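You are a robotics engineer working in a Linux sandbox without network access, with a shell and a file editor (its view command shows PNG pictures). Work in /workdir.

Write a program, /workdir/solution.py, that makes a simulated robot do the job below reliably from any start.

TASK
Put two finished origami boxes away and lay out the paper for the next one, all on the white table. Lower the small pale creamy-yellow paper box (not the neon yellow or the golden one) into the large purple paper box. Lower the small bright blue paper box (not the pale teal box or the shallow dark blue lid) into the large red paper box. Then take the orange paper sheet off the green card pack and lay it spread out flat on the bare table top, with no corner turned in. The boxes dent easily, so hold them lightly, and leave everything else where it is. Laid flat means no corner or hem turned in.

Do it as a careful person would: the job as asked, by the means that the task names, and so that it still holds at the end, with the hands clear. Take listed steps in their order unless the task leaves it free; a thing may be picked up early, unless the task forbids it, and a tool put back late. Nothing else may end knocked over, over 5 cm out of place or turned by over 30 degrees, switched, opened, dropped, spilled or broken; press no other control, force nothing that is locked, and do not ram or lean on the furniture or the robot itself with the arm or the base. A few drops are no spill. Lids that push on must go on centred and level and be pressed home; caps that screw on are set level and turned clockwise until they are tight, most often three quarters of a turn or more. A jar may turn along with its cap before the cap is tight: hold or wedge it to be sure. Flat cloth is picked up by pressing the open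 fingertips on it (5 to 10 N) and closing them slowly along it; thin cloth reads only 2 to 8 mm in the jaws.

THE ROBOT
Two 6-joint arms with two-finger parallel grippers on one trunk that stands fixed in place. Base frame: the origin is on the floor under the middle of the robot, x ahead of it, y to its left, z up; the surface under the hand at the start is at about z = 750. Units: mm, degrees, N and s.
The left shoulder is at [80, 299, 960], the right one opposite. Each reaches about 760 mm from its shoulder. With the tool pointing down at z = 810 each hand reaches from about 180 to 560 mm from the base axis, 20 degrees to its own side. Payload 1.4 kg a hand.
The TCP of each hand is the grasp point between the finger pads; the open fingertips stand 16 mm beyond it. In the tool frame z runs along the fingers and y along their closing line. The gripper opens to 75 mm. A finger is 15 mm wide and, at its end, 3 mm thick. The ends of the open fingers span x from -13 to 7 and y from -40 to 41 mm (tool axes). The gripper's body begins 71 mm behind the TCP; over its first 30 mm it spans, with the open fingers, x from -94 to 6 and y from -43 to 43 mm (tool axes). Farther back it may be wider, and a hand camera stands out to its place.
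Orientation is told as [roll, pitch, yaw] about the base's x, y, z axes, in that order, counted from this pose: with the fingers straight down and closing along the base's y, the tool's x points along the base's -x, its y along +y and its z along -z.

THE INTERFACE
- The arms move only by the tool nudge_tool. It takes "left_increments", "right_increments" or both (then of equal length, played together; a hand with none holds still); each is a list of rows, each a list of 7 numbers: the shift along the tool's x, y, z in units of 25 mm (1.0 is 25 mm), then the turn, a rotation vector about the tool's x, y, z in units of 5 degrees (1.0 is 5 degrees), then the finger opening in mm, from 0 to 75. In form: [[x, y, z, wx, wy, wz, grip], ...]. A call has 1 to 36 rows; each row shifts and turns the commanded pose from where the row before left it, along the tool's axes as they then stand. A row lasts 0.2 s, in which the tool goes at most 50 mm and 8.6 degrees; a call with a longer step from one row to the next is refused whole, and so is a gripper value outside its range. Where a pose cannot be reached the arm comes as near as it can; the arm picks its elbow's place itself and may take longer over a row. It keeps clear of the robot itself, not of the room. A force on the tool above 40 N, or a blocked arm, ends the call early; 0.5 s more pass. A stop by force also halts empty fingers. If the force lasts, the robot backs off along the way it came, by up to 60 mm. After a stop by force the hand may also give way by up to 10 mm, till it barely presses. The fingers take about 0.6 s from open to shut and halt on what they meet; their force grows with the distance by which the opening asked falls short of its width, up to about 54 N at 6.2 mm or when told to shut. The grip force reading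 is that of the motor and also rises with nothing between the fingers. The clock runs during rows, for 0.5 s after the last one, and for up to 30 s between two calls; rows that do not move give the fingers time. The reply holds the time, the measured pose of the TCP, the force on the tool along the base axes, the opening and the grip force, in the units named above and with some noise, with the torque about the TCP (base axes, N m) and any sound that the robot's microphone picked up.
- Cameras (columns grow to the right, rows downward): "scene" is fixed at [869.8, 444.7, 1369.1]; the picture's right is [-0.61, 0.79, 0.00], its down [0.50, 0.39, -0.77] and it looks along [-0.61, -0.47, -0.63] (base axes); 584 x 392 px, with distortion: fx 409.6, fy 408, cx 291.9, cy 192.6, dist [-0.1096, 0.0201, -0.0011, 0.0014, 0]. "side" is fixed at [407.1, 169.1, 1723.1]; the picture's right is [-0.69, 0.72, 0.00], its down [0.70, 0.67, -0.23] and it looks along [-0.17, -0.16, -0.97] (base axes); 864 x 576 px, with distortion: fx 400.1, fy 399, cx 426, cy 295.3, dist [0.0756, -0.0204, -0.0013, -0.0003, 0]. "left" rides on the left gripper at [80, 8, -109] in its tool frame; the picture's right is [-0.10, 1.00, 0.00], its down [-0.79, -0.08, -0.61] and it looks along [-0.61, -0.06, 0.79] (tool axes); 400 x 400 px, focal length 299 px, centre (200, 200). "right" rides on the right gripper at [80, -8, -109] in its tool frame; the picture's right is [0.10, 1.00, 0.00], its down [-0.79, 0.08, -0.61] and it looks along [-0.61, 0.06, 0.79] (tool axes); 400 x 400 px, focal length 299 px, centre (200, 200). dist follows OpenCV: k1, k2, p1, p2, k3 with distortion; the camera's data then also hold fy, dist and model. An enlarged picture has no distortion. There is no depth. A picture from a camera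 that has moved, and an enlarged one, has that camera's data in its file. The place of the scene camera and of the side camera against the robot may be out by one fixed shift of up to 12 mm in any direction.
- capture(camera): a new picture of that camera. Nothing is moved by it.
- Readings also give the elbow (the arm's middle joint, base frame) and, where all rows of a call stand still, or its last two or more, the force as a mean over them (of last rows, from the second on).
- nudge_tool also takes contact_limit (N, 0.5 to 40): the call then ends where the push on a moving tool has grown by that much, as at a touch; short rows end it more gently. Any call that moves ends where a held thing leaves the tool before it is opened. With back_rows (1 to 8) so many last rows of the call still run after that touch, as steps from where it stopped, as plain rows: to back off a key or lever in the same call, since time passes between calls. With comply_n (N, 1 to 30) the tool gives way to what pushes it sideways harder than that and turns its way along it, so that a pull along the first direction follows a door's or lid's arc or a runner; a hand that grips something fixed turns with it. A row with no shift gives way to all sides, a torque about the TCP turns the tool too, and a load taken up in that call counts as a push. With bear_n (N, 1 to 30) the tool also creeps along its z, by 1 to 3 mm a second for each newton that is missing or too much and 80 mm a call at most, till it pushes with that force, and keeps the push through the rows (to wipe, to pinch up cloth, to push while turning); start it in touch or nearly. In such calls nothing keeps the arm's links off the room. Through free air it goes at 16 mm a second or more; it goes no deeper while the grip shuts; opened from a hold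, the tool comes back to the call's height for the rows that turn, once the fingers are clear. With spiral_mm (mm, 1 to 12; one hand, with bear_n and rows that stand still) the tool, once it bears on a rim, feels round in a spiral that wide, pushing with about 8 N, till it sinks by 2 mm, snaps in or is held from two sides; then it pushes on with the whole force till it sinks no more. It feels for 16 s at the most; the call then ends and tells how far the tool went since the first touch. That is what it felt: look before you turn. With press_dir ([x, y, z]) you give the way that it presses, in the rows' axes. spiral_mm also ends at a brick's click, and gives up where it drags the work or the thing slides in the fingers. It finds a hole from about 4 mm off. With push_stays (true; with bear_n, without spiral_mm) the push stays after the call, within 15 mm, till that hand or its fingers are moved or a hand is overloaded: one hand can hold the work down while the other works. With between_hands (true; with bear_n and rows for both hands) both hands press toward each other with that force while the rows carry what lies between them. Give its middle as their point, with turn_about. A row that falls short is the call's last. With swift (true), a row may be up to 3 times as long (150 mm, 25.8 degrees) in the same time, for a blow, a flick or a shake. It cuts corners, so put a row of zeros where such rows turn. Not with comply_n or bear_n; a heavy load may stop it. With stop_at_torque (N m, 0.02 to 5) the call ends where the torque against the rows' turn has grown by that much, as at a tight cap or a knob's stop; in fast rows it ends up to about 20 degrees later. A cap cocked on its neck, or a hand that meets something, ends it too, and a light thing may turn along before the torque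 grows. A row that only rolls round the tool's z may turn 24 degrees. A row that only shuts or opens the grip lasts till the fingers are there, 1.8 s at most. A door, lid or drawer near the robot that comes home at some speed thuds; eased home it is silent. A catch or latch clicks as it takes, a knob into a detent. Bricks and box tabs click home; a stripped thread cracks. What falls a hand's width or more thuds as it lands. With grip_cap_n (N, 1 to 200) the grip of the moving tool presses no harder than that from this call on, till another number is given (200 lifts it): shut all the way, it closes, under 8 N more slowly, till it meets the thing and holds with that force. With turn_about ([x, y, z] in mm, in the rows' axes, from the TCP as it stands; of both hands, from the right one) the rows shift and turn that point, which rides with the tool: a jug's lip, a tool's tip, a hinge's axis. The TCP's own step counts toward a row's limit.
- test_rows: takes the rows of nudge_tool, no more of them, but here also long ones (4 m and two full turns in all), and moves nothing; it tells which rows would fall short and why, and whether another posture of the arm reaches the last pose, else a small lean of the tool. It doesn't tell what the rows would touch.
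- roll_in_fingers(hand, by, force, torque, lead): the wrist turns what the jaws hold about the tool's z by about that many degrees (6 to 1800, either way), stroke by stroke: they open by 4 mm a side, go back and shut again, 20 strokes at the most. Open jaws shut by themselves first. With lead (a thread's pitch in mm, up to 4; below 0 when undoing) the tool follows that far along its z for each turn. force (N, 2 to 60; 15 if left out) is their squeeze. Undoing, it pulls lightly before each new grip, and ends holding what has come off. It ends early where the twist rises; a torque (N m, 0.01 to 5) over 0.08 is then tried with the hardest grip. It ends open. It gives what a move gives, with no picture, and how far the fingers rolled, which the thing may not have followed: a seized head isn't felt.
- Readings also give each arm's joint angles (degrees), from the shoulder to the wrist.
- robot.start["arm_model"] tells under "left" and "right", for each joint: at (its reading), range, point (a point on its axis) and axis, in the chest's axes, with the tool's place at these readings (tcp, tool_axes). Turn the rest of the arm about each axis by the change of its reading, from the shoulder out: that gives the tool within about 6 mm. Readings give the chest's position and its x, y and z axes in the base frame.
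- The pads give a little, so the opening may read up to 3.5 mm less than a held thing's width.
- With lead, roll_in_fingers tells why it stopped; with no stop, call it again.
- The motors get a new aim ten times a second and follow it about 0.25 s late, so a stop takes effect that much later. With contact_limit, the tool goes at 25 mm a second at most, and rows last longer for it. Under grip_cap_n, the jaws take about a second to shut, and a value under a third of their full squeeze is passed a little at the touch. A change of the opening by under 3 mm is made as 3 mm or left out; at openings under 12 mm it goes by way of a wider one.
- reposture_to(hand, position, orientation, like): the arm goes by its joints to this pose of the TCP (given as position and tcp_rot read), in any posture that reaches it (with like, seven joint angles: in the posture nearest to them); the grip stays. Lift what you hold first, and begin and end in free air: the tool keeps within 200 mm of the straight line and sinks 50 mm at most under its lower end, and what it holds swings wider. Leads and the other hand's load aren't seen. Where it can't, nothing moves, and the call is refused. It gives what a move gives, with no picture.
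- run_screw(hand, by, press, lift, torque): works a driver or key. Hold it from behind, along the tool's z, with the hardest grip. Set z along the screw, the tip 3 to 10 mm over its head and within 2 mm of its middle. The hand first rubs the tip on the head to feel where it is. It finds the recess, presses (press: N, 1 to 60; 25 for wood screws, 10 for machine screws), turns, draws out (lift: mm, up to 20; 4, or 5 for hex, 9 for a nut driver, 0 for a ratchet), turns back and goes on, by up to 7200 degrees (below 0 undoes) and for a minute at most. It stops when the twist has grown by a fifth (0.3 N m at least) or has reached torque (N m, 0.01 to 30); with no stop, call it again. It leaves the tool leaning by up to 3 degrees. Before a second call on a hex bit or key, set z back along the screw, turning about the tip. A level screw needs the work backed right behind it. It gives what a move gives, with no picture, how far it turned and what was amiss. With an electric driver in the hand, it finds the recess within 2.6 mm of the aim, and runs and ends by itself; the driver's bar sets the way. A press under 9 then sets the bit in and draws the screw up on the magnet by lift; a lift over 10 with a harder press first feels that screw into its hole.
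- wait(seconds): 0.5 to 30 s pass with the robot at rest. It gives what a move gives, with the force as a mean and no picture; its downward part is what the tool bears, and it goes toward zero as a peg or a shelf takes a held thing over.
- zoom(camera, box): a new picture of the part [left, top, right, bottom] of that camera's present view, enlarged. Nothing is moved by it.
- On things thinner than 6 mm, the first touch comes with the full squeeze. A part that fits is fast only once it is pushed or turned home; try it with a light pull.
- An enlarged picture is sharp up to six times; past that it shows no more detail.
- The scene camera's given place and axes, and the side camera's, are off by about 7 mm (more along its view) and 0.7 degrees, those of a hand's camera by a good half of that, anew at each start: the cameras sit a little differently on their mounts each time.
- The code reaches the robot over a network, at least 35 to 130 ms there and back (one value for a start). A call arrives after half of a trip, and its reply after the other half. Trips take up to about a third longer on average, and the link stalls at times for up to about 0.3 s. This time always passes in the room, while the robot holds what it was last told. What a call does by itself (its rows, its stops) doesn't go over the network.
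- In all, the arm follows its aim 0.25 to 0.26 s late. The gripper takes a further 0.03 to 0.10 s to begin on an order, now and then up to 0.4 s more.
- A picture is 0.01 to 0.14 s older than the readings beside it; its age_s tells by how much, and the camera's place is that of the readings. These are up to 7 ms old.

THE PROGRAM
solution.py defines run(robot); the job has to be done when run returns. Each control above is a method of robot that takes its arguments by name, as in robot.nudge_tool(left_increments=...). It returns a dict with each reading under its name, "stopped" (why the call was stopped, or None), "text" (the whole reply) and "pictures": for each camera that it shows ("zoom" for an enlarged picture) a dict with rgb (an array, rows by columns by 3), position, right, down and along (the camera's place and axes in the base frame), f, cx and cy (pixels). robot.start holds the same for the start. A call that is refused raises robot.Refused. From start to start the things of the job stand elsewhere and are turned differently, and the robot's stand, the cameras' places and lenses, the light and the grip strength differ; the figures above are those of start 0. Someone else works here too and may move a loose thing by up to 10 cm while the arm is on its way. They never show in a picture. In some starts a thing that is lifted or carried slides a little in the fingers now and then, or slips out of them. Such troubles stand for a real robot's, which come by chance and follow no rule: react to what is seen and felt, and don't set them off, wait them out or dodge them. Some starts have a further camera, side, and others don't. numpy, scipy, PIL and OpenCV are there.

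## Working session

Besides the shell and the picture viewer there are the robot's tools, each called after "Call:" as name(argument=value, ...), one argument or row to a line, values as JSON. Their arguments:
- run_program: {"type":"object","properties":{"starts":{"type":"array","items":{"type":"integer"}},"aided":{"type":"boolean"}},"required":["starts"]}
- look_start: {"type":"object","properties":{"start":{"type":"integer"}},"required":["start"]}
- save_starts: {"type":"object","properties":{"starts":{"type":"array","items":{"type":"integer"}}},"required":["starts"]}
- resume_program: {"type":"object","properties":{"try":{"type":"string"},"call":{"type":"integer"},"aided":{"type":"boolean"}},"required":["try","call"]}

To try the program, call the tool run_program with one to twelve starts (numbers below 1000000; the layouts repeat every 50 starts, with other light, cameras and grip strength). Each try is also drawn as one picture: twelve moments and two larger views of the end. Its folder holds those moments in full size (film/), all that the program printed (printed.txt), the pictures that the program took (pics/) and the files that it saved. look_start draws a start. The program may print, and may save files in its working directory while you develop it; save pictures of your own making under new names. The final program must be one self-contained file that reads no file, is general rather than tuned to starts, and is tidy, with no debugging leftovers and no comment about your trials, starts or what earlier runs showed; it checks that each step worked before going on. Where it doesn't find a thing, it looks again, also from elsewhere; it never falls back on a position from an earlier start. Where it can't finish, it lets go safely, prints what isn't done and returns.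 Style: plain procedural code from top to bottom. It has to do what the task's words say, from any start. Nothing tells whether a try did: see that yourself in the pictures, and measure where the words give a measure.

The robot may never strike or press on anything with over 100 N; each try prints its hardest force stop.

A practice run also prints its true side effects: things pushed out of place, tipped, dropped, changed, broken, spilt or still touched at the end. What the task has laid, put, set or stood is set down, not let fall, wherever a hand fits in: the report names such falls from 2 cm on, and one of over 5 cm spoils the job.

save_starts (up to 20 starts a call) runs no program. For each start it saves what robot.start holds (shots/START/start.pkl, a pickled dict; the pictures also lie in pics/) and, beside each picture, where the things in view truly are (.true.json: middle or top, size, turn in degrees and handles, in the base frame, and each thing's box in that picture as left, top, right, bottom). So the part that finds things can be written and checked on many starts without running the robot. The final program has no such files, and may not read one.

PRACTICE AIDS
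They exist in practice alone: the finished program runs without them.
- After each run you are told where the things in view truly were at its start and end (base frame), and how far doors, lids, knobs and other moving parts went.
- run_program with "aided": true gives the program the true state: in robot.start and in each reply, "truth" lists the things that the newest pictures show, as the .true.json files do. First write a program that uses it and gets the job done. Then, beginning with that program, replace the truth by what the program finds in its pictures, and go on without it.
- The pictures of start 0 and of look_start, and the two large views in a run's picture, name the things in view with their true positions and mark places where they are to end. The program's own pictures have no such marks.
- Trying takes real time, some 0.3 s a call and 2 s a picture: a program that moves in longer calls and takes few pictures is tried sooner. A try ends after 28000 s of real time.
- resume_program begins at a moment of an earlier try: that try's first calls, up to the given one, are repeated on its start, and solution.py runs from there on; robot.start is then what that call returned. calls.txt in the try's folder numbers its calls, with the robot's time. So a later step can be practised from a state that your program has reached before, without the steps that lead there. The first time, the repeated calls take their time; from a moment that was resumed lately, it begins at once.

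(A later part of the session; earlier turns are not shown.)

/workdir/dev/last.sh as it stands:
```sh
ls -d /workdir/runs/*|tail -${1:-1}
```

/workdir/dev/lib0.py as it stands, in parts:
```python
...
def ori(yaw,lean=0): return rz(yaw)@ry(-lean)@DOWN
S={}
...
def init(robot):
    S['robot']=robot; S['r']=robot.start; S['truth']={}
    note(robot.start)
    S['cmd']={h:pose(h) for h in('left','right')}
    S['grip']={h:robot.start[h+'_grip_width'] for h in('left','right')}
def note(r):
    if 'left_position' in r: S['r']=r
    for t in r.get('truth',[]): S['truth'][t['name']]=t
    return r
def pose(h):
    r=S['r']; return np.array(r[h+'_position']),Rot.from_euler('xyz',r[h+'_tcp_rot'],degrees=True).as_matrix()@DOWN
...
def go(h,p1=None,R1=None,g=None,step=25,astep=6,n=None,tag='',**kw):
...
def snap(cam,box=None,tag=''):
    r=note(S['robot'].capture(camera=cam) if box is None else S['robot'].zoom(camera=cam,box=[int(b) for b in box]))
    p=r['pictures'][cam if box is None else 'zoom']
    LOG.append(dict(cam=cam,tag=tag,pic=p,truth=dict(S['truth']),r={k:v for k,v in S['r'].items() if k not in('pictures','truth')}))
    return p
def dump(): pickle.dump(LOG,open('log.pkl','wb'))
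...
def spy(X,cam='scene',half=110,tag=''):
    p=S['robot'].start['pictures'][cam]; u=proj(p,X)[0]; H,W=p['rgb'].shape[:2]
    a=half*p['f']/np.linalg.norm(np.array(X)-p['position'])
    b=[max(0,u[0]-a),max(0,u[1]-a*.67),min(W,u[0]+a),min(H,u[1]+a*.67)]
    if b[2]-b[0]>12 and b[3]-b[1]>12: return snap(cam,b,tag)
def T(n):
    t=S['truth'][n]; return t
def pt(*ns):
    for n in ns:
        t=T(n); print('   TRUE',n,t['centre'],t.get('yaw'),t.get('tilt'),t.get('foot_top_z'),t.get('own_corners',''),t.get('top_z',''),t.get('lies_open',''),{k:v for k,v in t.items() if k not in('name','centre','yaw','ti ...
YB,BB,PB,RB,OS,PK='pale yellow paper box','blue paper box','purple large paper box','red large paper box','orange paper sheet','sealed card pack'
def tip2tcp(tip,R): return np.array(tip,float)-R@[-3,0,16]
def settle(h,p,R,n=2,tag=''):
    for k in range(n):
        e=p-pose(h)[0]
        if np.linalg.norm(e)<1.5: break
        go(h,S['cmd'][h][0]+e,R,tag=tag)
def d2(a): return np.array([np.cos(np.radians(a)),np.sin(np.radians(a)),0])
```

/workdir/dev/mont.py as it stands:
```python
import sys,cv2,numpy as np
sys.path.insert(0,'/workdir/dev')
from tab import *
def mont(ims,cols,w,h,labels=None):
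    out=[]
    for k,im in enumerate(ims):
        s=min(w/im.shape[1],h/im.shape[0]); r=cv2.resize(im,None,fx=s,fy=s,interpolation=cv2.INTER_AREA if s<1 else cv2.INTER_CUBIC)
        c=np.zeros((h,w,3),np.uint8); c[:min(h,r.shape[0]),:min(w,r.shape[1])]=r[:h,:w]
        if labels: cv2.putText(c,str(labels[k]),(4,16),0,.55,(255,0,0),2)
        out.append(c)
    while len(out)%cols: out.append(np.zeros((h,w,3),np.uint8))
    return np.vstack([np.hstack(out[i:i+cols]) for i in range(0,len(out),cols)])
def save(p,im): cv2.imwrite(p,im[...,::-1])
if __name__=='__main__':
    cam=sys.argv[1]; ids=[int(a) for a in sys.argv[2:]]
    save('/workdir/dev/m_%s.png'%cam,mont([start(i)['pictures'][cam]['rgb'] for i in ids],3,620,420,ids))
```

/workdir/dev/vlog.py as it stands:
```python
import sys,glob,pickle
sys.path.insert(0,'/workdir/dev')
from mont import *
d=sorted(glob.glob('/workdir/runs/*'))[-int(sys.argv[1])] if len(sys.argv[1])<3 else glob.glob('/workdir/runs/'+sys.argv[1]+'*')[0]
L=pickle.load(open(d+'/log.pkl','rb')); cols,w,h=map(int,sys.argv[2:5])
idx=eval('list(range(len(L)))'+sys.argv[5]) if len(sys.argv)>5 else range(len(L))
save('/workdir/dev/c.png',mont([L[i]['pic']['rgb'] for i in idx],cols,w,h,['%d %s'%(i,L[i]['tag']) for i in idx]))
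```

View /workdir/dev/c.png

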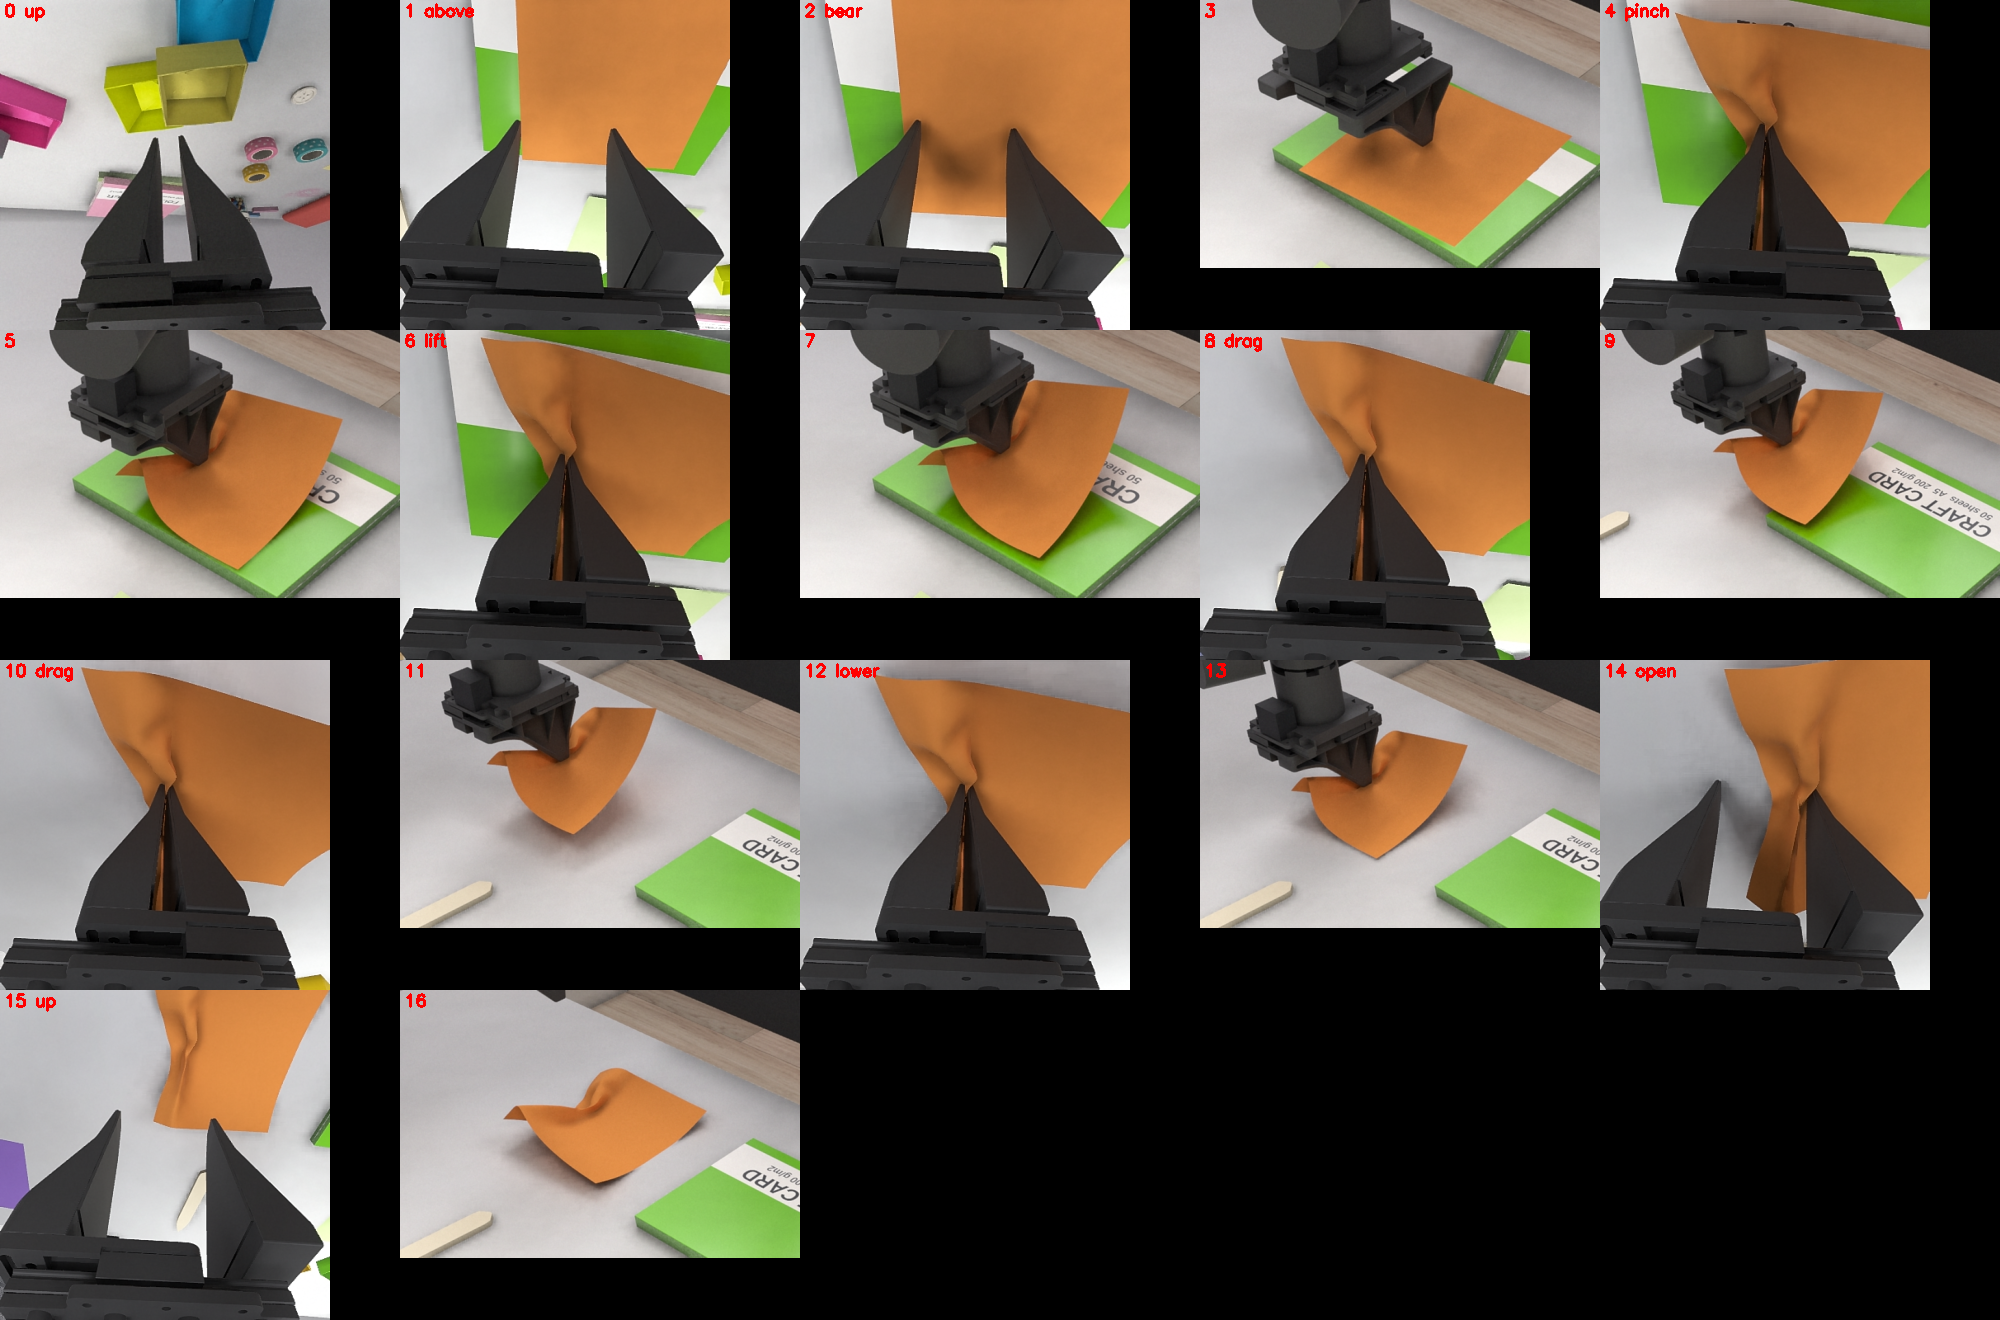

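```bash
cd /workdir; cat > dev/e5.py <<'E'
def run(robot):
    init(robot); h='left'
    def G(gs,**k):
        r=note(robot.nudge_tool(left_increments=[[0,0,0,0,0,0,g] for g in gs],**k)); return (r['left_grip_width'],r['left_grip_force'])
    for name,yaw,lean,side in ((YB,25,25,-1),):
        t=T(name); c=np.array(t['centre']); R=ori(yaw,lean)
        tip=c+d2(yaw+90)*side*(t['size'][0]/2-1); tip[2]=t['foot_top_z'][1]-14
        p=tip2tcp(tip,R)
        go(h,p+[0,0,60],R,g=26,tag='above')
        go(h,p,step=8,tag='down'); settle(h,p,R)
        for g in (1.1,1.3,1.5,1.8):
            out=[]
            for k in range(6):
                G([14]); out.append(G([g]))
            print('direct',g,out)
        out=[]
        for g in (1.5,1.4,1.5,1.4,1.5,1.4): out.append(G([g]))
        print('again',out)
        for g in (1.1,1.4):
            out=[]
            for k in range(5):
                G([14]); out.append(G([11,8,5,g,g,g]))
            print('ramp',g,out)
        for cap in (1,5,10):
            out=[]
            for k in range(3):
                G([20]); out.append([G([0],grip_cap_n=cap),G([0]*10,grip_cap_n=cap)])
            print('cap',cap,out)
        go(h,g=12,n=1,tag='open')
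        go(h,S['cmd'][h][0]+[0,0,70],step=8,tag='up'); pt(name)
    go(h,[350,350,950],ori(0))
    h='right'
    R=ori(90); c=np.array([360,-35,763.]); p=tip2tcp(c,R)
    go(h,p+[0,0,60],R,g=60,tag='above')
    go(h,p+[0,0,8],R,step=10,tag='near')
    go(h,n=8,bear_n=2,tag='bear'); snap(h,tag='bear'); spy(c,'scene',160);pt(OS,PK)
    for k in range(3):
        go(h,S['cmd'][h][0]+[0,-42,0],step=6,bear_n=2,tag='drag'); snap(h,tag='drag'); spy(c+[0,-100,0],'scene',200);pt(OS,PK)
    S['cmd'][h]=pose(h)
    go(h,S['cmd'][h][0]+[0,0,50],step=15,tag='up'); snap(h,tag='up'); spy(c+[0,-200,0],'scene',200);pt(OS,PK)
    c=np.array(T(OS)['centre'])+[0,-55,0]; c[2]=750; p=tip2tcp(c,R)
    go(h,p+[0,0,60],R,tag='above')
    go(h,p+[0,0,8],R,step=10,tag='near')
    go(h,n=8,bear_n=2,tag='bear'); snap(h,tag='bear'); spy(c,'scene',160);pt(OS,PK)
    for k in range(2):
        go(h,S['cmd'][h][0]+[0,-50,0],step=6,bear_n=2,tag='drag'); snap(h,tag='drag'); spy(c,'scene',200);pt(OS,PK)
    S['cmd'][h]=pose(h)
    go(h,S['cmd'][h][0]+[0,0,150],step=15,tag='up'); snap(h,tag='up'); spy(c,'scene',200);pt(OS,PK)
    dump()
E
cat dev/lib0.py dev/e5.py > solution.py
```

```text
(no output)
```

Call:
run_program(
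  starts=[0],
  aided=true,
)

```text
start 0: the program ran to its end; ended at 172 s after 139 calls; force stops 0; side effects: none; picture: runs/010_start0/film.png
truly, at the start (base frame, mm): pale yellow paper box middle [602.0, 231.0, 788.0], turned -65.0 degrees; purple large paper box middle [280.0, 197.0, 768.0], turned 167.0 degrees; blue paper box middle [566.0, 233.0, 763.0], turned -64.0 degrees; red large paper box middle [437.0, 150.0, 768.0], turned -47.0 degrees; orange paper sheet middle [360.0, -80.0, 763.0], its own corners [[280.0, -10.0, 763.0], [290.0, -160.0, 763.0], [440.0, -150.0, 763.0], [430.0, 0.0, 763.0]], 100% lying open; white craft table top [490.0, 0.0, 750.0], turned -90.0 degrees; sealed card pack middle [360.0, -80.0, 756.0], turned -90.0 degrees; coat button middle [530.0, 360.0, 752.0], turned -61.0 degrees; coat button middle [505.0, 420.0, 752.0], turned -24.0 degrees; pale green paper sheet middle [570.0, 0.0, 751.0], its own corners [[498.0, 78.0, 752.0], [492.0, -72.0, 754.0], [641.0, -78.0, 750.0], [648.0, 72.0, 750.0]], 100% lying open; coat button middle [490.0, 500.0, 752.0], turned -19.0 degrees; coat button middle [570.0, 410.0, 752.0], turned -77.0 degrees; coat button middle [540.0, 470.0, 752.0], turned -40.0 degrees; coat button middle [610.0, 360.0, 752.0], turned -3.0 degrees; coat button middle [600.0, 465.0, 752.0], turned -56.0 degrees; eraser middle [530.0, 560.0, 756.0], turned -70.0 degrees
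truly, at the end (base frame, mm): pale yellow paper box middle [601.0, 234.0, 788.0], turned -65.0 degrees; purple large paper box middle [280.0, 197.0, 768.0], turned 167.0 degrees; blue paper box middle [566.0, 233.0, 763.0], turned -64.0 degrees; red large paper box middle [437.0, 150.0, 768.0], turned -47.0 degrees; orange paper sheet middle [372.0, -301.0, 750.0], its own corners [[288.0, -236.0, 750.0], [307.0, -385.0, 750.0], [456.0, -365.0, 750.0], [437.0, -216.0, 750.0]], 100% lying open; white craft table top [490.0, 0.0, 750.0], turned -90.0 degrees; coat button middle [505.0, 420.0, 752.0], turned -24.0 degrees; coat button middle [530.0, 360.0, 752.0], turned -61.0 degrees; bone folder middle [580.0, -305.0, 753.0], turned -6.0 degrees; coat button middle [490.0, 500.0, 752.0], turned -19.0 degrees; coat button middle [540.0, 470.0, 752.0], turned -40.0 degrees; coat button middle [570.0, 410.0, 752.0], turned -77.0 degrees; sealed card pack middle [360.0, -80.0, 756.0], turned -90.0 degrees; coat button middle [610.0, 360.0, 752.0], turned -3.0 degrees; eraser middle [530.0, 560.0, 756.0], turned -70.0 degrees; coat button middle [600.0, 465.0, 752.0], turned -56.0 degrees
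.0, 750.0], [452.0, -265.0, 750.0], [439.0, -117.0, 763.0]] 764.0 1.0 
   TRUE sealed card pack [360.0, -80.0, 756.0] -90.0 0 [750.0, 763.0]    
up t 158.5 p [357.9, -164.7, 814.3] err [-11.7 -10.6 -16.6] rerr [-1.8  2.9  0. ] F [1.2, 1.4, -2.3] g 59.9 0.0 q [31.1, 27.4, 0.0, 110.2, 43.2, 90.1, -58.7]  
   TRUE orange paper sheet [370.0, -200.0, 760.0] None None None [[287.0, -135.0, 765.0], [304.0, -283.0, 750.0], [453.0, -265.0, 750.0], [435.0, -117.0, 765.0]] 765.0 1.0 
   TRUE sealed card pack [360.0, -80.0, 756.0] -90.0 0 [750.0, 763.0]    
above t 160.2 p [361.4, -265.6, 813.5] err [ -8.6  -7.6 -12.5] rerr [-1.3  2.8 -0. ] F [-1.6, 0.9, -1.0] g 59.9 0.0 q [14.8, 22.7, 0.0, 117.8, 42.5, 90.5, -75.1]  
near t 161.9 p [362.3, -266.2, 767.3] err [-7.7 -8.2 -6.7] rerr [-1.   1.9 -0. ] F [-0.5, 0.0, 3.4] g 59.9 0.0 q [14.7, 29.1, 0.0, 121.5, 31.4, 90.5, -75.3]  
bear t 164.1 p [362.3, -266.3, 765.4] err [-7.7 -8.3 -8.6] rerr [-1.1  2.  -0. ] F [-0.51, 0.74, 4.65] g 59.9 0.1 q [14.7, 29.5, 0.0, 121.5, 31.1, 90.6, -75.3]  
   TRUE orange paper sheet [370.0, -200.0, 760.0] None None None [[286.0, -136.0, 771.0], [304.0, -283.0, 750.0], [453.0, -265.0, 751.0], [435.0, -118.0, 772.0]] 772.0 1.0 
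   TRUE sealed card pack [360.0, -80.0, 756.0] -90.0 0 [750.0, 763.0]    
drag t 166.5 p [366.0, -314.4, 765.1] err [-4.  -6.4 -8.9] rerr [-1.   1.6  0.1] F [1.6, 2.8, 6.3] g 59.9 0.1 q [5.9, 28.4, 0.0, 123.4, 29.8, 90.8, -84.1]  
   TRUE orange paper sheet [373.0, -248.0, 754.0] None None None [[289.0, -184.0, 764.0], [308.0, -332.0, 750.0], [457.0, -313.0, 750.0], [438.0, -166.0, 768.0]] 768.0 1.0 
   TRUE sealed card pack [360.0, -80.0, 756.0] -90.0 0 [750.0, 763.0]    
drag t 169.0 p [365.0, -366.4, 764.9] err [-5.  -8.4 -9.1] rerr [-1.   1.8  0.1] F [1.5, 1.4, 5.5] g 59.9 0.0 q [-3.6, 28.3, 0.0, 123.8, 29.6, 91.1, -93.7]  
   TRUE orange paper sheet [372.0, -300.0, 750.0] None None None [[288.0, -236.0, 750.0], [308.0, -385.0, 750.0], [456.0, -365.0, 750.0], [437.0, -216.0, 750.0]] 750.0 1.0 
   TRUE sealed card pack [360.0, -80.0, 756.0] -90.0 0 [750.0, 763.0]    
up t 171.6 p [358.9, -366.4, 901.9] err [ -6.1   0.  -13. ] rerr [ 0.1  1.4 -0. ] F [3.2, 0.5, -0.5] g 59.9 0.1 q [-3.7, 11.5, 0.0, 110.1, 61.5, 91.1, -93.7]  
   TRUE orange paper sheet [372.0, -301.0, 750.0] None None None [[288.0, -236.0, 750.0], [307.0, -385.0, 750.0], [456.0, -365.0, 750.0], [437.0, -216.0, 750.0]] 750.0 1.0 
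   TRUE sealed card pack [360.0, -80.0, 756.0] -90.0 0 [750.0, 763.0]
```

```bash
cd /workdir; head -32 $(sh dev/last.sh)/printed.txt | sed 's/ q \[[^]]*\]//' | cut -c1-260; python3 dev/vlog.py 1 6 330 270
```

```text
above t 3.6 p [605.1, 204.8, 864.5] err [0.9 0.9 4.3] rerr [-0.4 -0.5 -0.1] F [-13.0, 3.2, -1.9] g 26.3 0.1  
down t 5.7 p [606.2, 203.5, 809.2] err [ 2.  -0.4  9. ] rerr [-0.4 -0.8 -0.1] F [0.6, -0.1, 2.3] g 26.3 0.0  
 t 6.5 p [602.7, 203.7, 797.1] err [ 0.5 -0.6  5.8] rerr [-0.4 -0.3 -0.1] F [-4.7, 1.9, 0.9] g 26.3 0.1  
 t 7.2 p [602.6, 204.1, 797.8] err [-1.1 -0.3  3.4] rerr [-0.3 -0.2 -0.1] F [-7.7, 2.2, 0.4] g 26.3 0.1  
direct 1.1 [(0.6, 53.6), (0.6, 53.9), (0.6, 53.5), (0.6, 53.8), (0.6, 54.2), (0.6, 54.0)]
direct 1.3 [(0.6, 53.3), (0.6, 54.0), (0.6, 54.1), (0.6, 54.0), (0.6, 54.0), (0.6, 53.9)]
direct 1.5 [(1.7, 2.1), (1.7, 2.1), (1.7, 1.7), (1.7, 2.2), (1.7, 2.5), (1.7, 1.9)]
direct 1.8 [(1.7, 1.8), (1.7, 2.4), (1.7, 2.2), (1.7, 1.4), (1.7, 1.9), (1.7, 2.1)]
again [(1.7, 2.1), (1.7, 2.1), (1.7, 1.7), (1.7, 2.1), (1.7, 2.2), (1.7, 1.5)]
ramp 1.1 [(0.6, 53.9), (0.6, 53.2), (0.6, 53.5), (0.6, 54.0), (0.6, 54.6)]
ramp 1.4 [(0.6, 54.4), (0.6, 53.7), (0.6, 53.9), (0.6, 54.4), (0.6, 54.4)]
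cap 1 [[(0.8, 33.6), (0.8, 33.7)], [(0.8, 29.7), (0.8, 30.6)], [(0.6, 54.2), (0.6, 54.3)]]
cap 5 [[(0.6, 53.8), (0.6, 54.1)], [(0.8, 27.2), (0.8, 27.2)], [(0.8, 28.7), (0.8, 28.9)]]
cap 10 [[(0.6, 53.5), (0.6, 53.9)], [(0.6, 53.9), (0.6, 54.1)], [(0.8, 32.3), (0.8, 31.6)]]
open t 138.0 p [603.1, 205.4, 798.6] err [-0.6  1.   4.2] rerr [-0.4 -0.2  0.1] F [0.07, -0.19, 0.22] g 11.8 0.2  
up t 140.3 p [602.0, 204.6, 855.2] err [-1.7  0.2 -9.2] rerr [-0.   0.7  0. ] F [2.5, 0.6, -1.6] g 11.8 0.1  
   TRUE pale yellow paper box [601.0, 234.0, 788.0] -65.0 0 [775.0, 801.0]    
 t 143.5 p [352.3, 351.1, 948.5] err [ 2.3  1.1 -1.5] rerr [ 0.2  0.1 -0. ] F [0.5, -1.3, -1.1] g 11.8 0.1  
above t 147.0 p [360.8, -36.5, 844.5] err [0.8 1.5 5.5] rerr [ 0.4 -0.7 -0.4] F [-0.8, -0.4, 3.3] g 59.9 0.0  
near t 148.8 p [360.6, -36.2, 792.2] err [0.6 1.8 5.2] rerr [ 0.3 -0.7 -0.4] F [0.3, 1.9, 1.3] g 59.9 0.1  
bear t 150.9 p [361.0, -35.5, 782.2] err [ 1.   2.5 -4.8] rerr [ 0.4 -0.7 -0.4] F [-0.71, -0.17, 3.72] g 59.9 0.0  
   TRUE orange paper sheet [360.0, -80.0, 763.0] None None None [[280.0, -10.0, 763.0], [290.0, -160.0, 763.0], [440.0, -150.0, 763.0], [430.0, 0.0, 763.0]] 763.0 1.0 
   TRUE sealed card pack [360.0, -80.0, 756.0] -90.0 0 [750.0, 763.0]    
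drag t 153.0 p [366.8, -68.0, 782.1] err [ 6.8 12.  -4.9] rerr [ 1.9 -1.9 -0.3] F [2.1, 5.0, 7.2] g 59.9 0.0  
   TRUE orange paper sheet [367.0, -111.0, 763.0] None None None [[286.0, -43.0, 763.0], [299.0, -192.0, 763.0], [449.0, -179.0, 763.0], [435.0, -29.0, 763.0]] 763.0 1.0 
   TRUE sealed card pack [360.0, -80.0, 756.0] -90.0 0 [750.0, 763.0]    
drag t 155.0 p [368.5, -110.4, 781.4] err [ 8.5 11.6 -5.6] rerr [ 1.7 -2.2 -0.3] F [1.7, 4.3, 6.0] g 59.9 0.1  
   TRUE orange paper sheet [370.0, -154.0, 763.0] None None None [[288.0, -86.0, 763.0], [302.0, -235.0, 761.0], [451.0, -222.0, 762.0], [438.0, -72.0, 763.0]] 763.0 1.0 
   TRUE sealed card pack [360.0, -80.0, 756.0] -90.0 0 [750.0, 763.0]    
drag t 157.1 p [369.6, -154.1, 780.9] err [ 9.6  9.9 -6.1] rerr [ 1.3 -2.3 -0.2] F [4.1, 5.1, 6.5] g 59.9 0.0  
   TRUE orange paper sheet [371.0, -198.0, 760.0] None None None [[290.0, -130.0, 763.0], [303.0, -279.0, 750.0], [452.0, -265.0, 750.0], [439.0, -117.0, 763.0]] 764.0 1.0 
   TRUE sealed card pack [360.0, -80.0, 756.0] -90.0 0 [750.0, 763.0]    
```

View /workdir/dev/c.png

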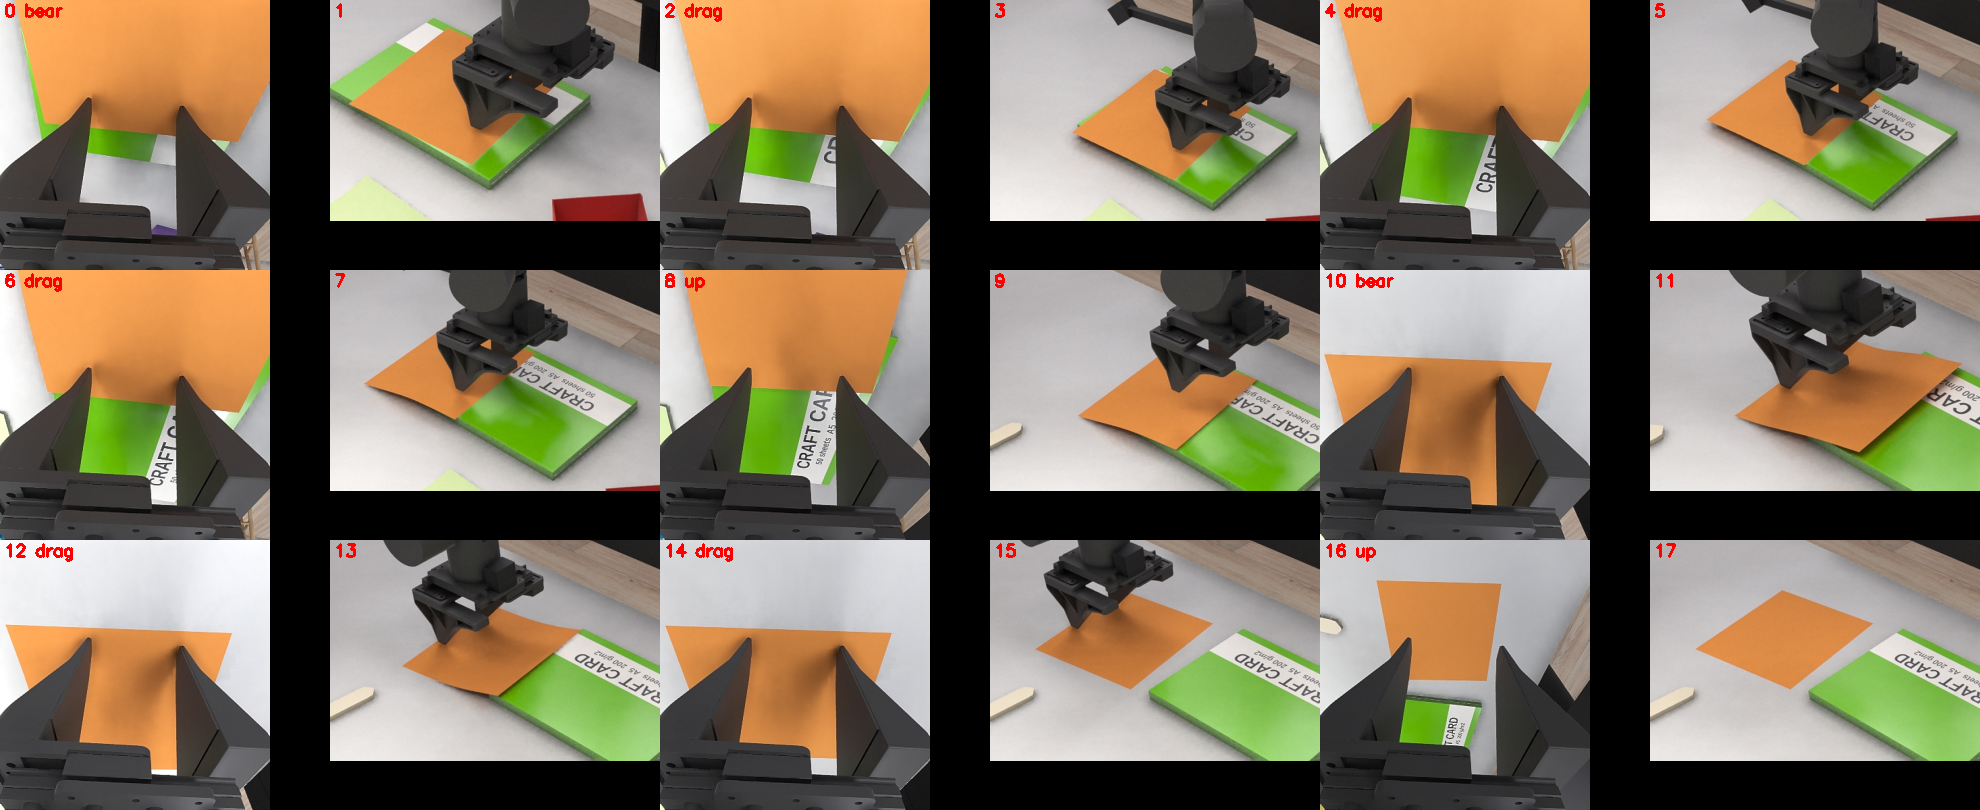

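```bash
cd /workdir; cat > dev/e6.py <<'E'
def run(robot):
    init(robot); h='left'
    def G(gs,**k):
        r=note(robot.nudge_tool(left_increments=[[0,0,0,0,0,0,g] for g in gs],**k)); S['grip'][h]=gs[-1]; return (r['left_grip_width'],r['left_grip_force'])
    def scan(tag,pres=(12,13,14,15,20,26)):
        for pre in pres:
            out=[]
            for g in (1.0,1.3,1.5,1.7,2.0):
                G([pre]); out.append(G([g]))
            print(tag,pre,out)
    scan('empty',(14,26))
    for name,yaw,lean,side,dst in ((YB,25,25,-1,[450,330,750]),(BB,26,20,1,[370,330,750])):
        t=T(name); c=np.array(t['centre']); R=ori(yaw,lean)
        tip=c+d2(yaw+90)*side*(t['size'][0]/2-1); tip[2]=t['foot_top_z'][1]-14
        p=tip2tcp(tip,R)
        go(h,p+[0,0,70],R,g=26,tag='above')
        go(h,p,step=8,tag='down'); settle(h,p,R)
        scan(name)
        G([14]); print(G([1.5]))
        go(h,S['cmd'][h][0]+[0,0,70],step=8,tag='up'); snap(h,tag='up'); pt(name)
        d=np.array(dst)-[c[0],c[1],t['foot_top_z'][0]]
        go(h,p+d+[0,0,70],tag='carry'); snap(h,tag='carry'); pt(name)
        go(h,p+d,step=8,tag='down'); snap(h,tag='down'); pt(name)
        print(G([5]),G([8]));  snap(h,tag='open'); pt(name)
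        go(h,p+d+[0,0,90],step=8,tag='up'); snap(h,tag='up'); pt(name)
    dump()
E
cat dev/lib0.py dev/e6.py > solution.py
```

```text
(no output)
```

Call:
run_program(
  starts=[0],
  aided=true,
)

```text
start 0: the program ran to its end; ended at 175 s after 174 calls; force stops 0; side effects: none; picture: runs/011_start0/film.png
truly, at the start (base frame, mm): pale yellow paper box middle [602.0, 231.0, 788.0], turned -65.0 degrees; purple large paper box middle [280.0, 197.0, 768.0], turned 167.0 degrees; blue paper box middle [566.0, 233.0, 763.0], turned -64.0 degrees; red large paper box middle [437.0, 150.0, 768.0], turned -47.0 degrees; orange paper sheet middle [360.0, -80.0, 763.0], its own corners [[280.0, -10.0, 763.0], [290.0, -160.0, 763.0], [440.0, -150.0, 763.0], [430.0, 0.0, 763.0]], 100% lying open; white craft table top [490.0, 0.0, 750.0], turned -90.0 degrees; sealed card pack middle [360.0, -80.0, 756.0], turned -90.0 degrees; coat button middle [530.0, 360.0, 752.0], turned -61.0 degrees; coat button middle [505.0, 420.0, 752.0], turned -24.0 degrees; pale green paper sheet middle [570.0, 0.0, 751.0], its own corners [[498.0, 78.0, 752.0], [492.0, -72.0, 754.0], [641.0, -78.0, 750.0], [648.0, 72.0, 750.0]], 100% lying open; coat button middle [490.0, 500.0, 752.0], turned -19.0 degrees; coat button middle [570.0, 410.0, 752.0], turned -77.0 degrees; coat button middle [540.0, 470.0, 752.0], turned -40.0 degrees; coat button middle [610.0, 360.0, 752.0], turned -3.0 degrees; coat button middle [600.0, 465.0, 752.0], turned -56.0 degrees; eraser middle [530.0, 560.0, 756.0], turned -70.0 degrees
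truly, at the end (base frame, mm): pale yellow paper box middle [452.0, 329.0, 763.0], turned -66.0 degrees; purple large paper box middle [280.0, 197.0, 768.0], turned 167.0 degrees; blue paper box middle [376.0, 333.0, 763.0], turned -63.0 degrees; red large paper box middle [437.0, 150.0, 768.0], turned -47.0 degrees; orange paper sheet middle [360.0, -80.0, 763.0], its own corners [[280.0, -10.0, 763.0], [290.0, -160.0, 763.0], [440.0, -150.0, 763.0], [430.0, 0.0, 763.0]], 100% lying open; white craft table top [490.0, 0.0, 750.0], turned -90.0 degrees; coat button middle [505.0, 420.0, 752.0], turned -24.0 degrees; coat button middle [530.0, 360.0, 752.0], turned -61.0 degrees; coat button middle [490.0, 500.0, 752.0], turned -19.0 degrees; sealed card pack middle [360.0, -80.0, 756.0], turned -90.0 degrees; coat button middle [540.0, 470.0, 752.0], turned -40.0 degrees; coat button middle [570.0, 410.0, 752.0], turned -77.0 degrees; coat button middle [610.0, 360.0, 752.0], turned -3.0 degrees; eraser middle [530.0, 560.0, 756.0], turned -70.0 degrees; coat button middle [600.0, 465.0, 752.0], turned -56.0 degrees; coat button middle [625.0, 515.0, 752.0], turned -72.0 degrees
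llow paper box [452.0, 328.0, 773.0] -65.0 1 [760.0, 786.0]    
(5.3, 0.1) (8.7, 0.0)
   TRUE pale yellow paper box [452.0, 328.0, 763.0] -65.0 0 [750.0, 775.0]    
up t 98.0 p [449.6, 302.9, 858.0] err [-2.6  0.  -7.2] rerr [-0.1  1.   0.2] F [0.0, -0.7, -4.7] g 8.7 0.0 q [1.6, 20.2, 0.0, 109.7, 28.4, 100.9, 24.6]  
   TRUE pale yellow paper box [452.0, 329.0, 763.0] -66.0 0 [750.0, 775.0]    
above t 99.6 p [545.5, 256.0, 850.4] err [-1.2  2.4  5.4] rerr [ 0.1 -0.5 -0.1] F [-9.5, 1.1, -1.0] g 25.5 0.0 q [6.2, 44.4, 0.0, 72.3, 45.7, 100.6, 30.6]  
down t 101.9 p [549.9, 256.0, 782.3] err [3.2 2.4 7.3] rerr [ 0.1 -0.8  0.1] F [5.0, -1.1, 0.1] g 25.5 0.1 q [6.1, 50.5, 0.0, 77.6, 34.1, 100.6, 30.6]  
 t 102.7 p [545.6, 254.5, 773.7] err [2.1 3.2 6. ] rerr [-0.  -0.6  0.1] F [1.0, -0.2, 1.6] g 25.5 0.1 q [6.3, 50.7, 0.0, 79.3, 32.3, 100.6, 30.8]  
 t 103.4 p [545.5, 253.3, 773.7] err [0.9 2.9 4.7] rerr [-0.  -0.6 -0. ] F [-3.8, 0.9, 0.4] g 25.5 0.0 q [6.5, 50.8, 0.0, 79.3, 32.4, 100.6, 30.9]  
blue paper box 12 [(0.3, 53.9), (0.3, 51.9), (1.4, 3.4), (1.4, 3.2), (2.8, 0.0)]
blue paper box 13 [(0.3, 53.5), (0.3, 51.9), (1.4, 3.7), (2.5, 0.0), (1.4, 1.6)]
blue paper box 14 [(0.3, 50.3), (0.3, 52.1), (1.1, 3.6), (2.5, 0.0), (2.8, 0.0)]
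blue paper box 15 [(0.3, 54.1), (0.3, 52.1), (1.1, 3.5), (2.5, 0.1), (2.8, 0.0)]
blue paper box 20 [(0.3, 53.9), (0.3, 52.5), (1.4, 3.7), (2.5, 0.0), (1.4, 1.6)]
blue paper box 26 [(0.3, 50.7), (0.3, 51.8), (1.4, 3.3), (2.5, 0.1), (1.4, 2.1)]
(1.4, 3.3)
up t 164.7 p [540.4, 251.7, 829.9] err [-4.2  1.3 -9.1] rerr [-0.1  1.2 -0.1] F [1.7, 0.3, -2.8] g 1.1 1.9 q [6.6, 46.2, 0.0, 73.7, 44.2, 100.4, 31.1]  
   TRUE blue paper box [564.0, 235.0, 813.0] -64.0 3 [798.0, 827.0]    
carry t 167.1 p [349.2, 350.4, 845.5] err [-1.5 -0.2  0.5] rerr [-0.   0.4  0.2] F [4.2, -0.4, 0.2] g 1.1 2.1 q [-8.9, 5.2, 0.0, 131.2, 24.9, 95.8, 16.2]  
   TRUE blue paper box [373.0, 331.0, 830.0] -63.0 2 [816.0, 844.0]    
down t 169.5 p [352.2, 351.6, 779.1] err [1.5 1.  4.1] rerr [ 0.1 -0.5  0.1] F [0.4, -1.1, 2.2] g 1.1 2.0 q [-9.1, 16.2, 0.0, 137.7, 6.5, 95.7, 16.0]  
   TRUE blue paper box [377.0, 332.0, 764.0] -63.0 2 [750.0, 778.0]    
(4.2, 0.1) (8.7, 0.0)
   TRUE blue paper box [376.0, 333.0, 763.0] -63.0 0 [750.0, 775.0]    
up t 174.6 p [346.7, 349.7, 860.4] err [-4.  -0.9 -4.6] rerr [-0.1  0.8  0. ] F [-0.9, 0.5, -4.5] g 8.7 0.1 q [-8.9, 3.1, 0.0, 129.4, 29.2, 95.8, 16.1]  
   TRUE blue paper box [376.0, 333.0, 763.0] -63.0 0 [750.0, 775.0]
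```

```bash
cd /workdir; head -32 $(sh dev/last.sh)/printed.txt | sed 's/ q \[[^]]*\]//' | cut -c1-200; python3 dev/vlog.py 1 5 330 330
```

```text
empty 14 [(0.0, 39.0), (0.0, 41.9), (2.0, 0.0), (2.0, 0.0), (2.0, 0.1)]
empty 26 [(0.0, 41.8), (0.0, 41.9), (2.0, 0.1), (2.0, 0.0), (2.0, 0.0)]
above t 22.7 p [604.4, 206.2, 875.1] err [0.2 2.3 4.9] rerr [-0.2 -0.5 -0.2] F [-6.3, 1.6, -0.5] g 26.0 0.0  
down t 25.0 p [606.6, 205.0, 809.6] err [2.4 1.1 9.4] rerr [-0.3 -0.7 -0.3] F [0.2, 0.1, 1.1] g 26.0 0.1  
 t 25.8 p [602.9, 204.5, 797.5] err [1.1 1.7 6.6] rerr [-0.2 -0.4 -0.2] F [7.0, -1.4, 0.0] g 26.0 0.0  
 t 26.5 p [603.7, 204.4, 797.9] err [0.6 2.3 4.3] rerr [-0.2 -0.2 -0.2] F [-0.3, 0.3, 0.4] g 26.0 0.1  
pale yellow paper box 12 [(0.6, 54.0), (0.6, 53.9), (1.7, 2.1), (1.7, 2.2), (1.7, 1.8)]
pale yellow paper box 13 [(0.6, 54.3), (0.6, 53.6), (1.7, 2.1), (1.7, 2.5), (1.7, 2.1)]
pale yellow paper box 14 [(0.6, 54.4), (0.6, 54.0), (1.7, 2.3), (1.7, 1.5), (1.7, 2.3)]
pale yellow paper box 15 [(0.6, 54.1), (0.6, 53.8), (1.7, 2.3), (1.7, 1.2), (1.7, 1.4)]
pale yellow paper box 20 [(0.6, 54.0), (0.6, 54.6), (1.7, 2.4), (1.7, 2.1), (1.7, 1.8)]
pale yellow paper box 26 [(0.6, 54.0), (0.6, 53.7), (1.7, 1.9), (1.7, 2.0), (1.7, 2.1)]
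(1.7, 2.2)
up t 87.8 p [599.6, 204.7, 851.0] err [ -3.5   2.6 -12.6] rerr [0.2 1.4 0.1] F [-2.2, 1.3, -1.2] g 1.7 2.7  
   TRUE pale yellow paper box [597.0, 234.0, 841.0] -65.0 3 [827.0, 856.0]    
carry t 90.0 p [453.1, 301.9, 841.3] err [ 0.9 -1.  -3.9] rerr [0.2 1.  0.3] F [7.1, -1.3, -0.1] g 1.7 1.7  
   TRUE pale yellow paper box [450.0, 328.0, 832.0] -65.0 2 [818.0, 846.0]    
down t 92.4 p [454.6, 301.8, 781.1] err [ 2.4 -1.1  5.9] rerr [ 0.1 -0.3  0.3] F [0.0, -1.3, 1.4] g 1.7 2.2  
   TRUE pale yellow paper box [452.0, 328.0, 773.0] -65.0 1 [760.0, 786.0]    
(5.3, 0.1) (8.7, 0.0)
   TRUE pale yellow paper box [452.0, 328.0, 763.0] -65.0 0 [750.0, 775.0]    
up t 98.0 p [449.6, 302.9, 858.0] err [-2.6  0.  -7.2] rerr [-0.1  1.   0.2] F [0.0, -0.7, -4.7] g 8.7 0.0  
   TRUE pale yellow paper box [452.0, 329.0, 763.0] -66.0 0 [750.0, 775.0]    
above t 99.6 p [545.5, 256.0, 850.4] err [-1.2  2.4  5.4] rerr [ 0.1 -0.5 -0.1] F [-9.5, 1.1, -1.0] g 25.5 0.0  
down t 101.9 p [549.9, 256.0, 782.3] err [3.2 2.4 7.3] rerr [ 0.1 -0.8  0.1] F [5.0, -1.1, 0.1] g 25.5 0.1  
 t 102.7 p [545.6, 254.5, 773.7] err [2.1 3.2 6. ] rerr [-0.  -0.6  0.1] F [1.0, -0.2, 1.6] g 25.5 0.1  
 t 103.4 p [545.5, 253.3, 773.7] err [0.9 2.9 4.7] rerr [-0.  -0.6 -0. ] F [-3.8, 0.9, 0.4] g 25.5 0.0  
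blue paper box 12 [(0.3, 53.9), (0.3, 51.9), (1.4, 3.4), (1.4, 3.2), (2.8, 0.0)]
blue paper box 13 [(0.3, 53.5), (0.3, 51.9), (1.4, 3.7), (2.5, 0.0), (1.4, 1.6)]
blue paper box 14 [(0.3, 50.3), (0.3, 52.1), (1.1, 3.6), (2.5, 0.0), (2.8, 0.0)]
blue paper box 15 [(0.3, 54.1), (0.3, 52.1), (1.1, 3.5), (2.5, 0.1), (2.8, 0.0)]
blue paper box 20 [(0.3, 53.9), (0.3, 52.5), (1.4, 3.7), (2.5, 0.0), (1.4, 1.6)]
```

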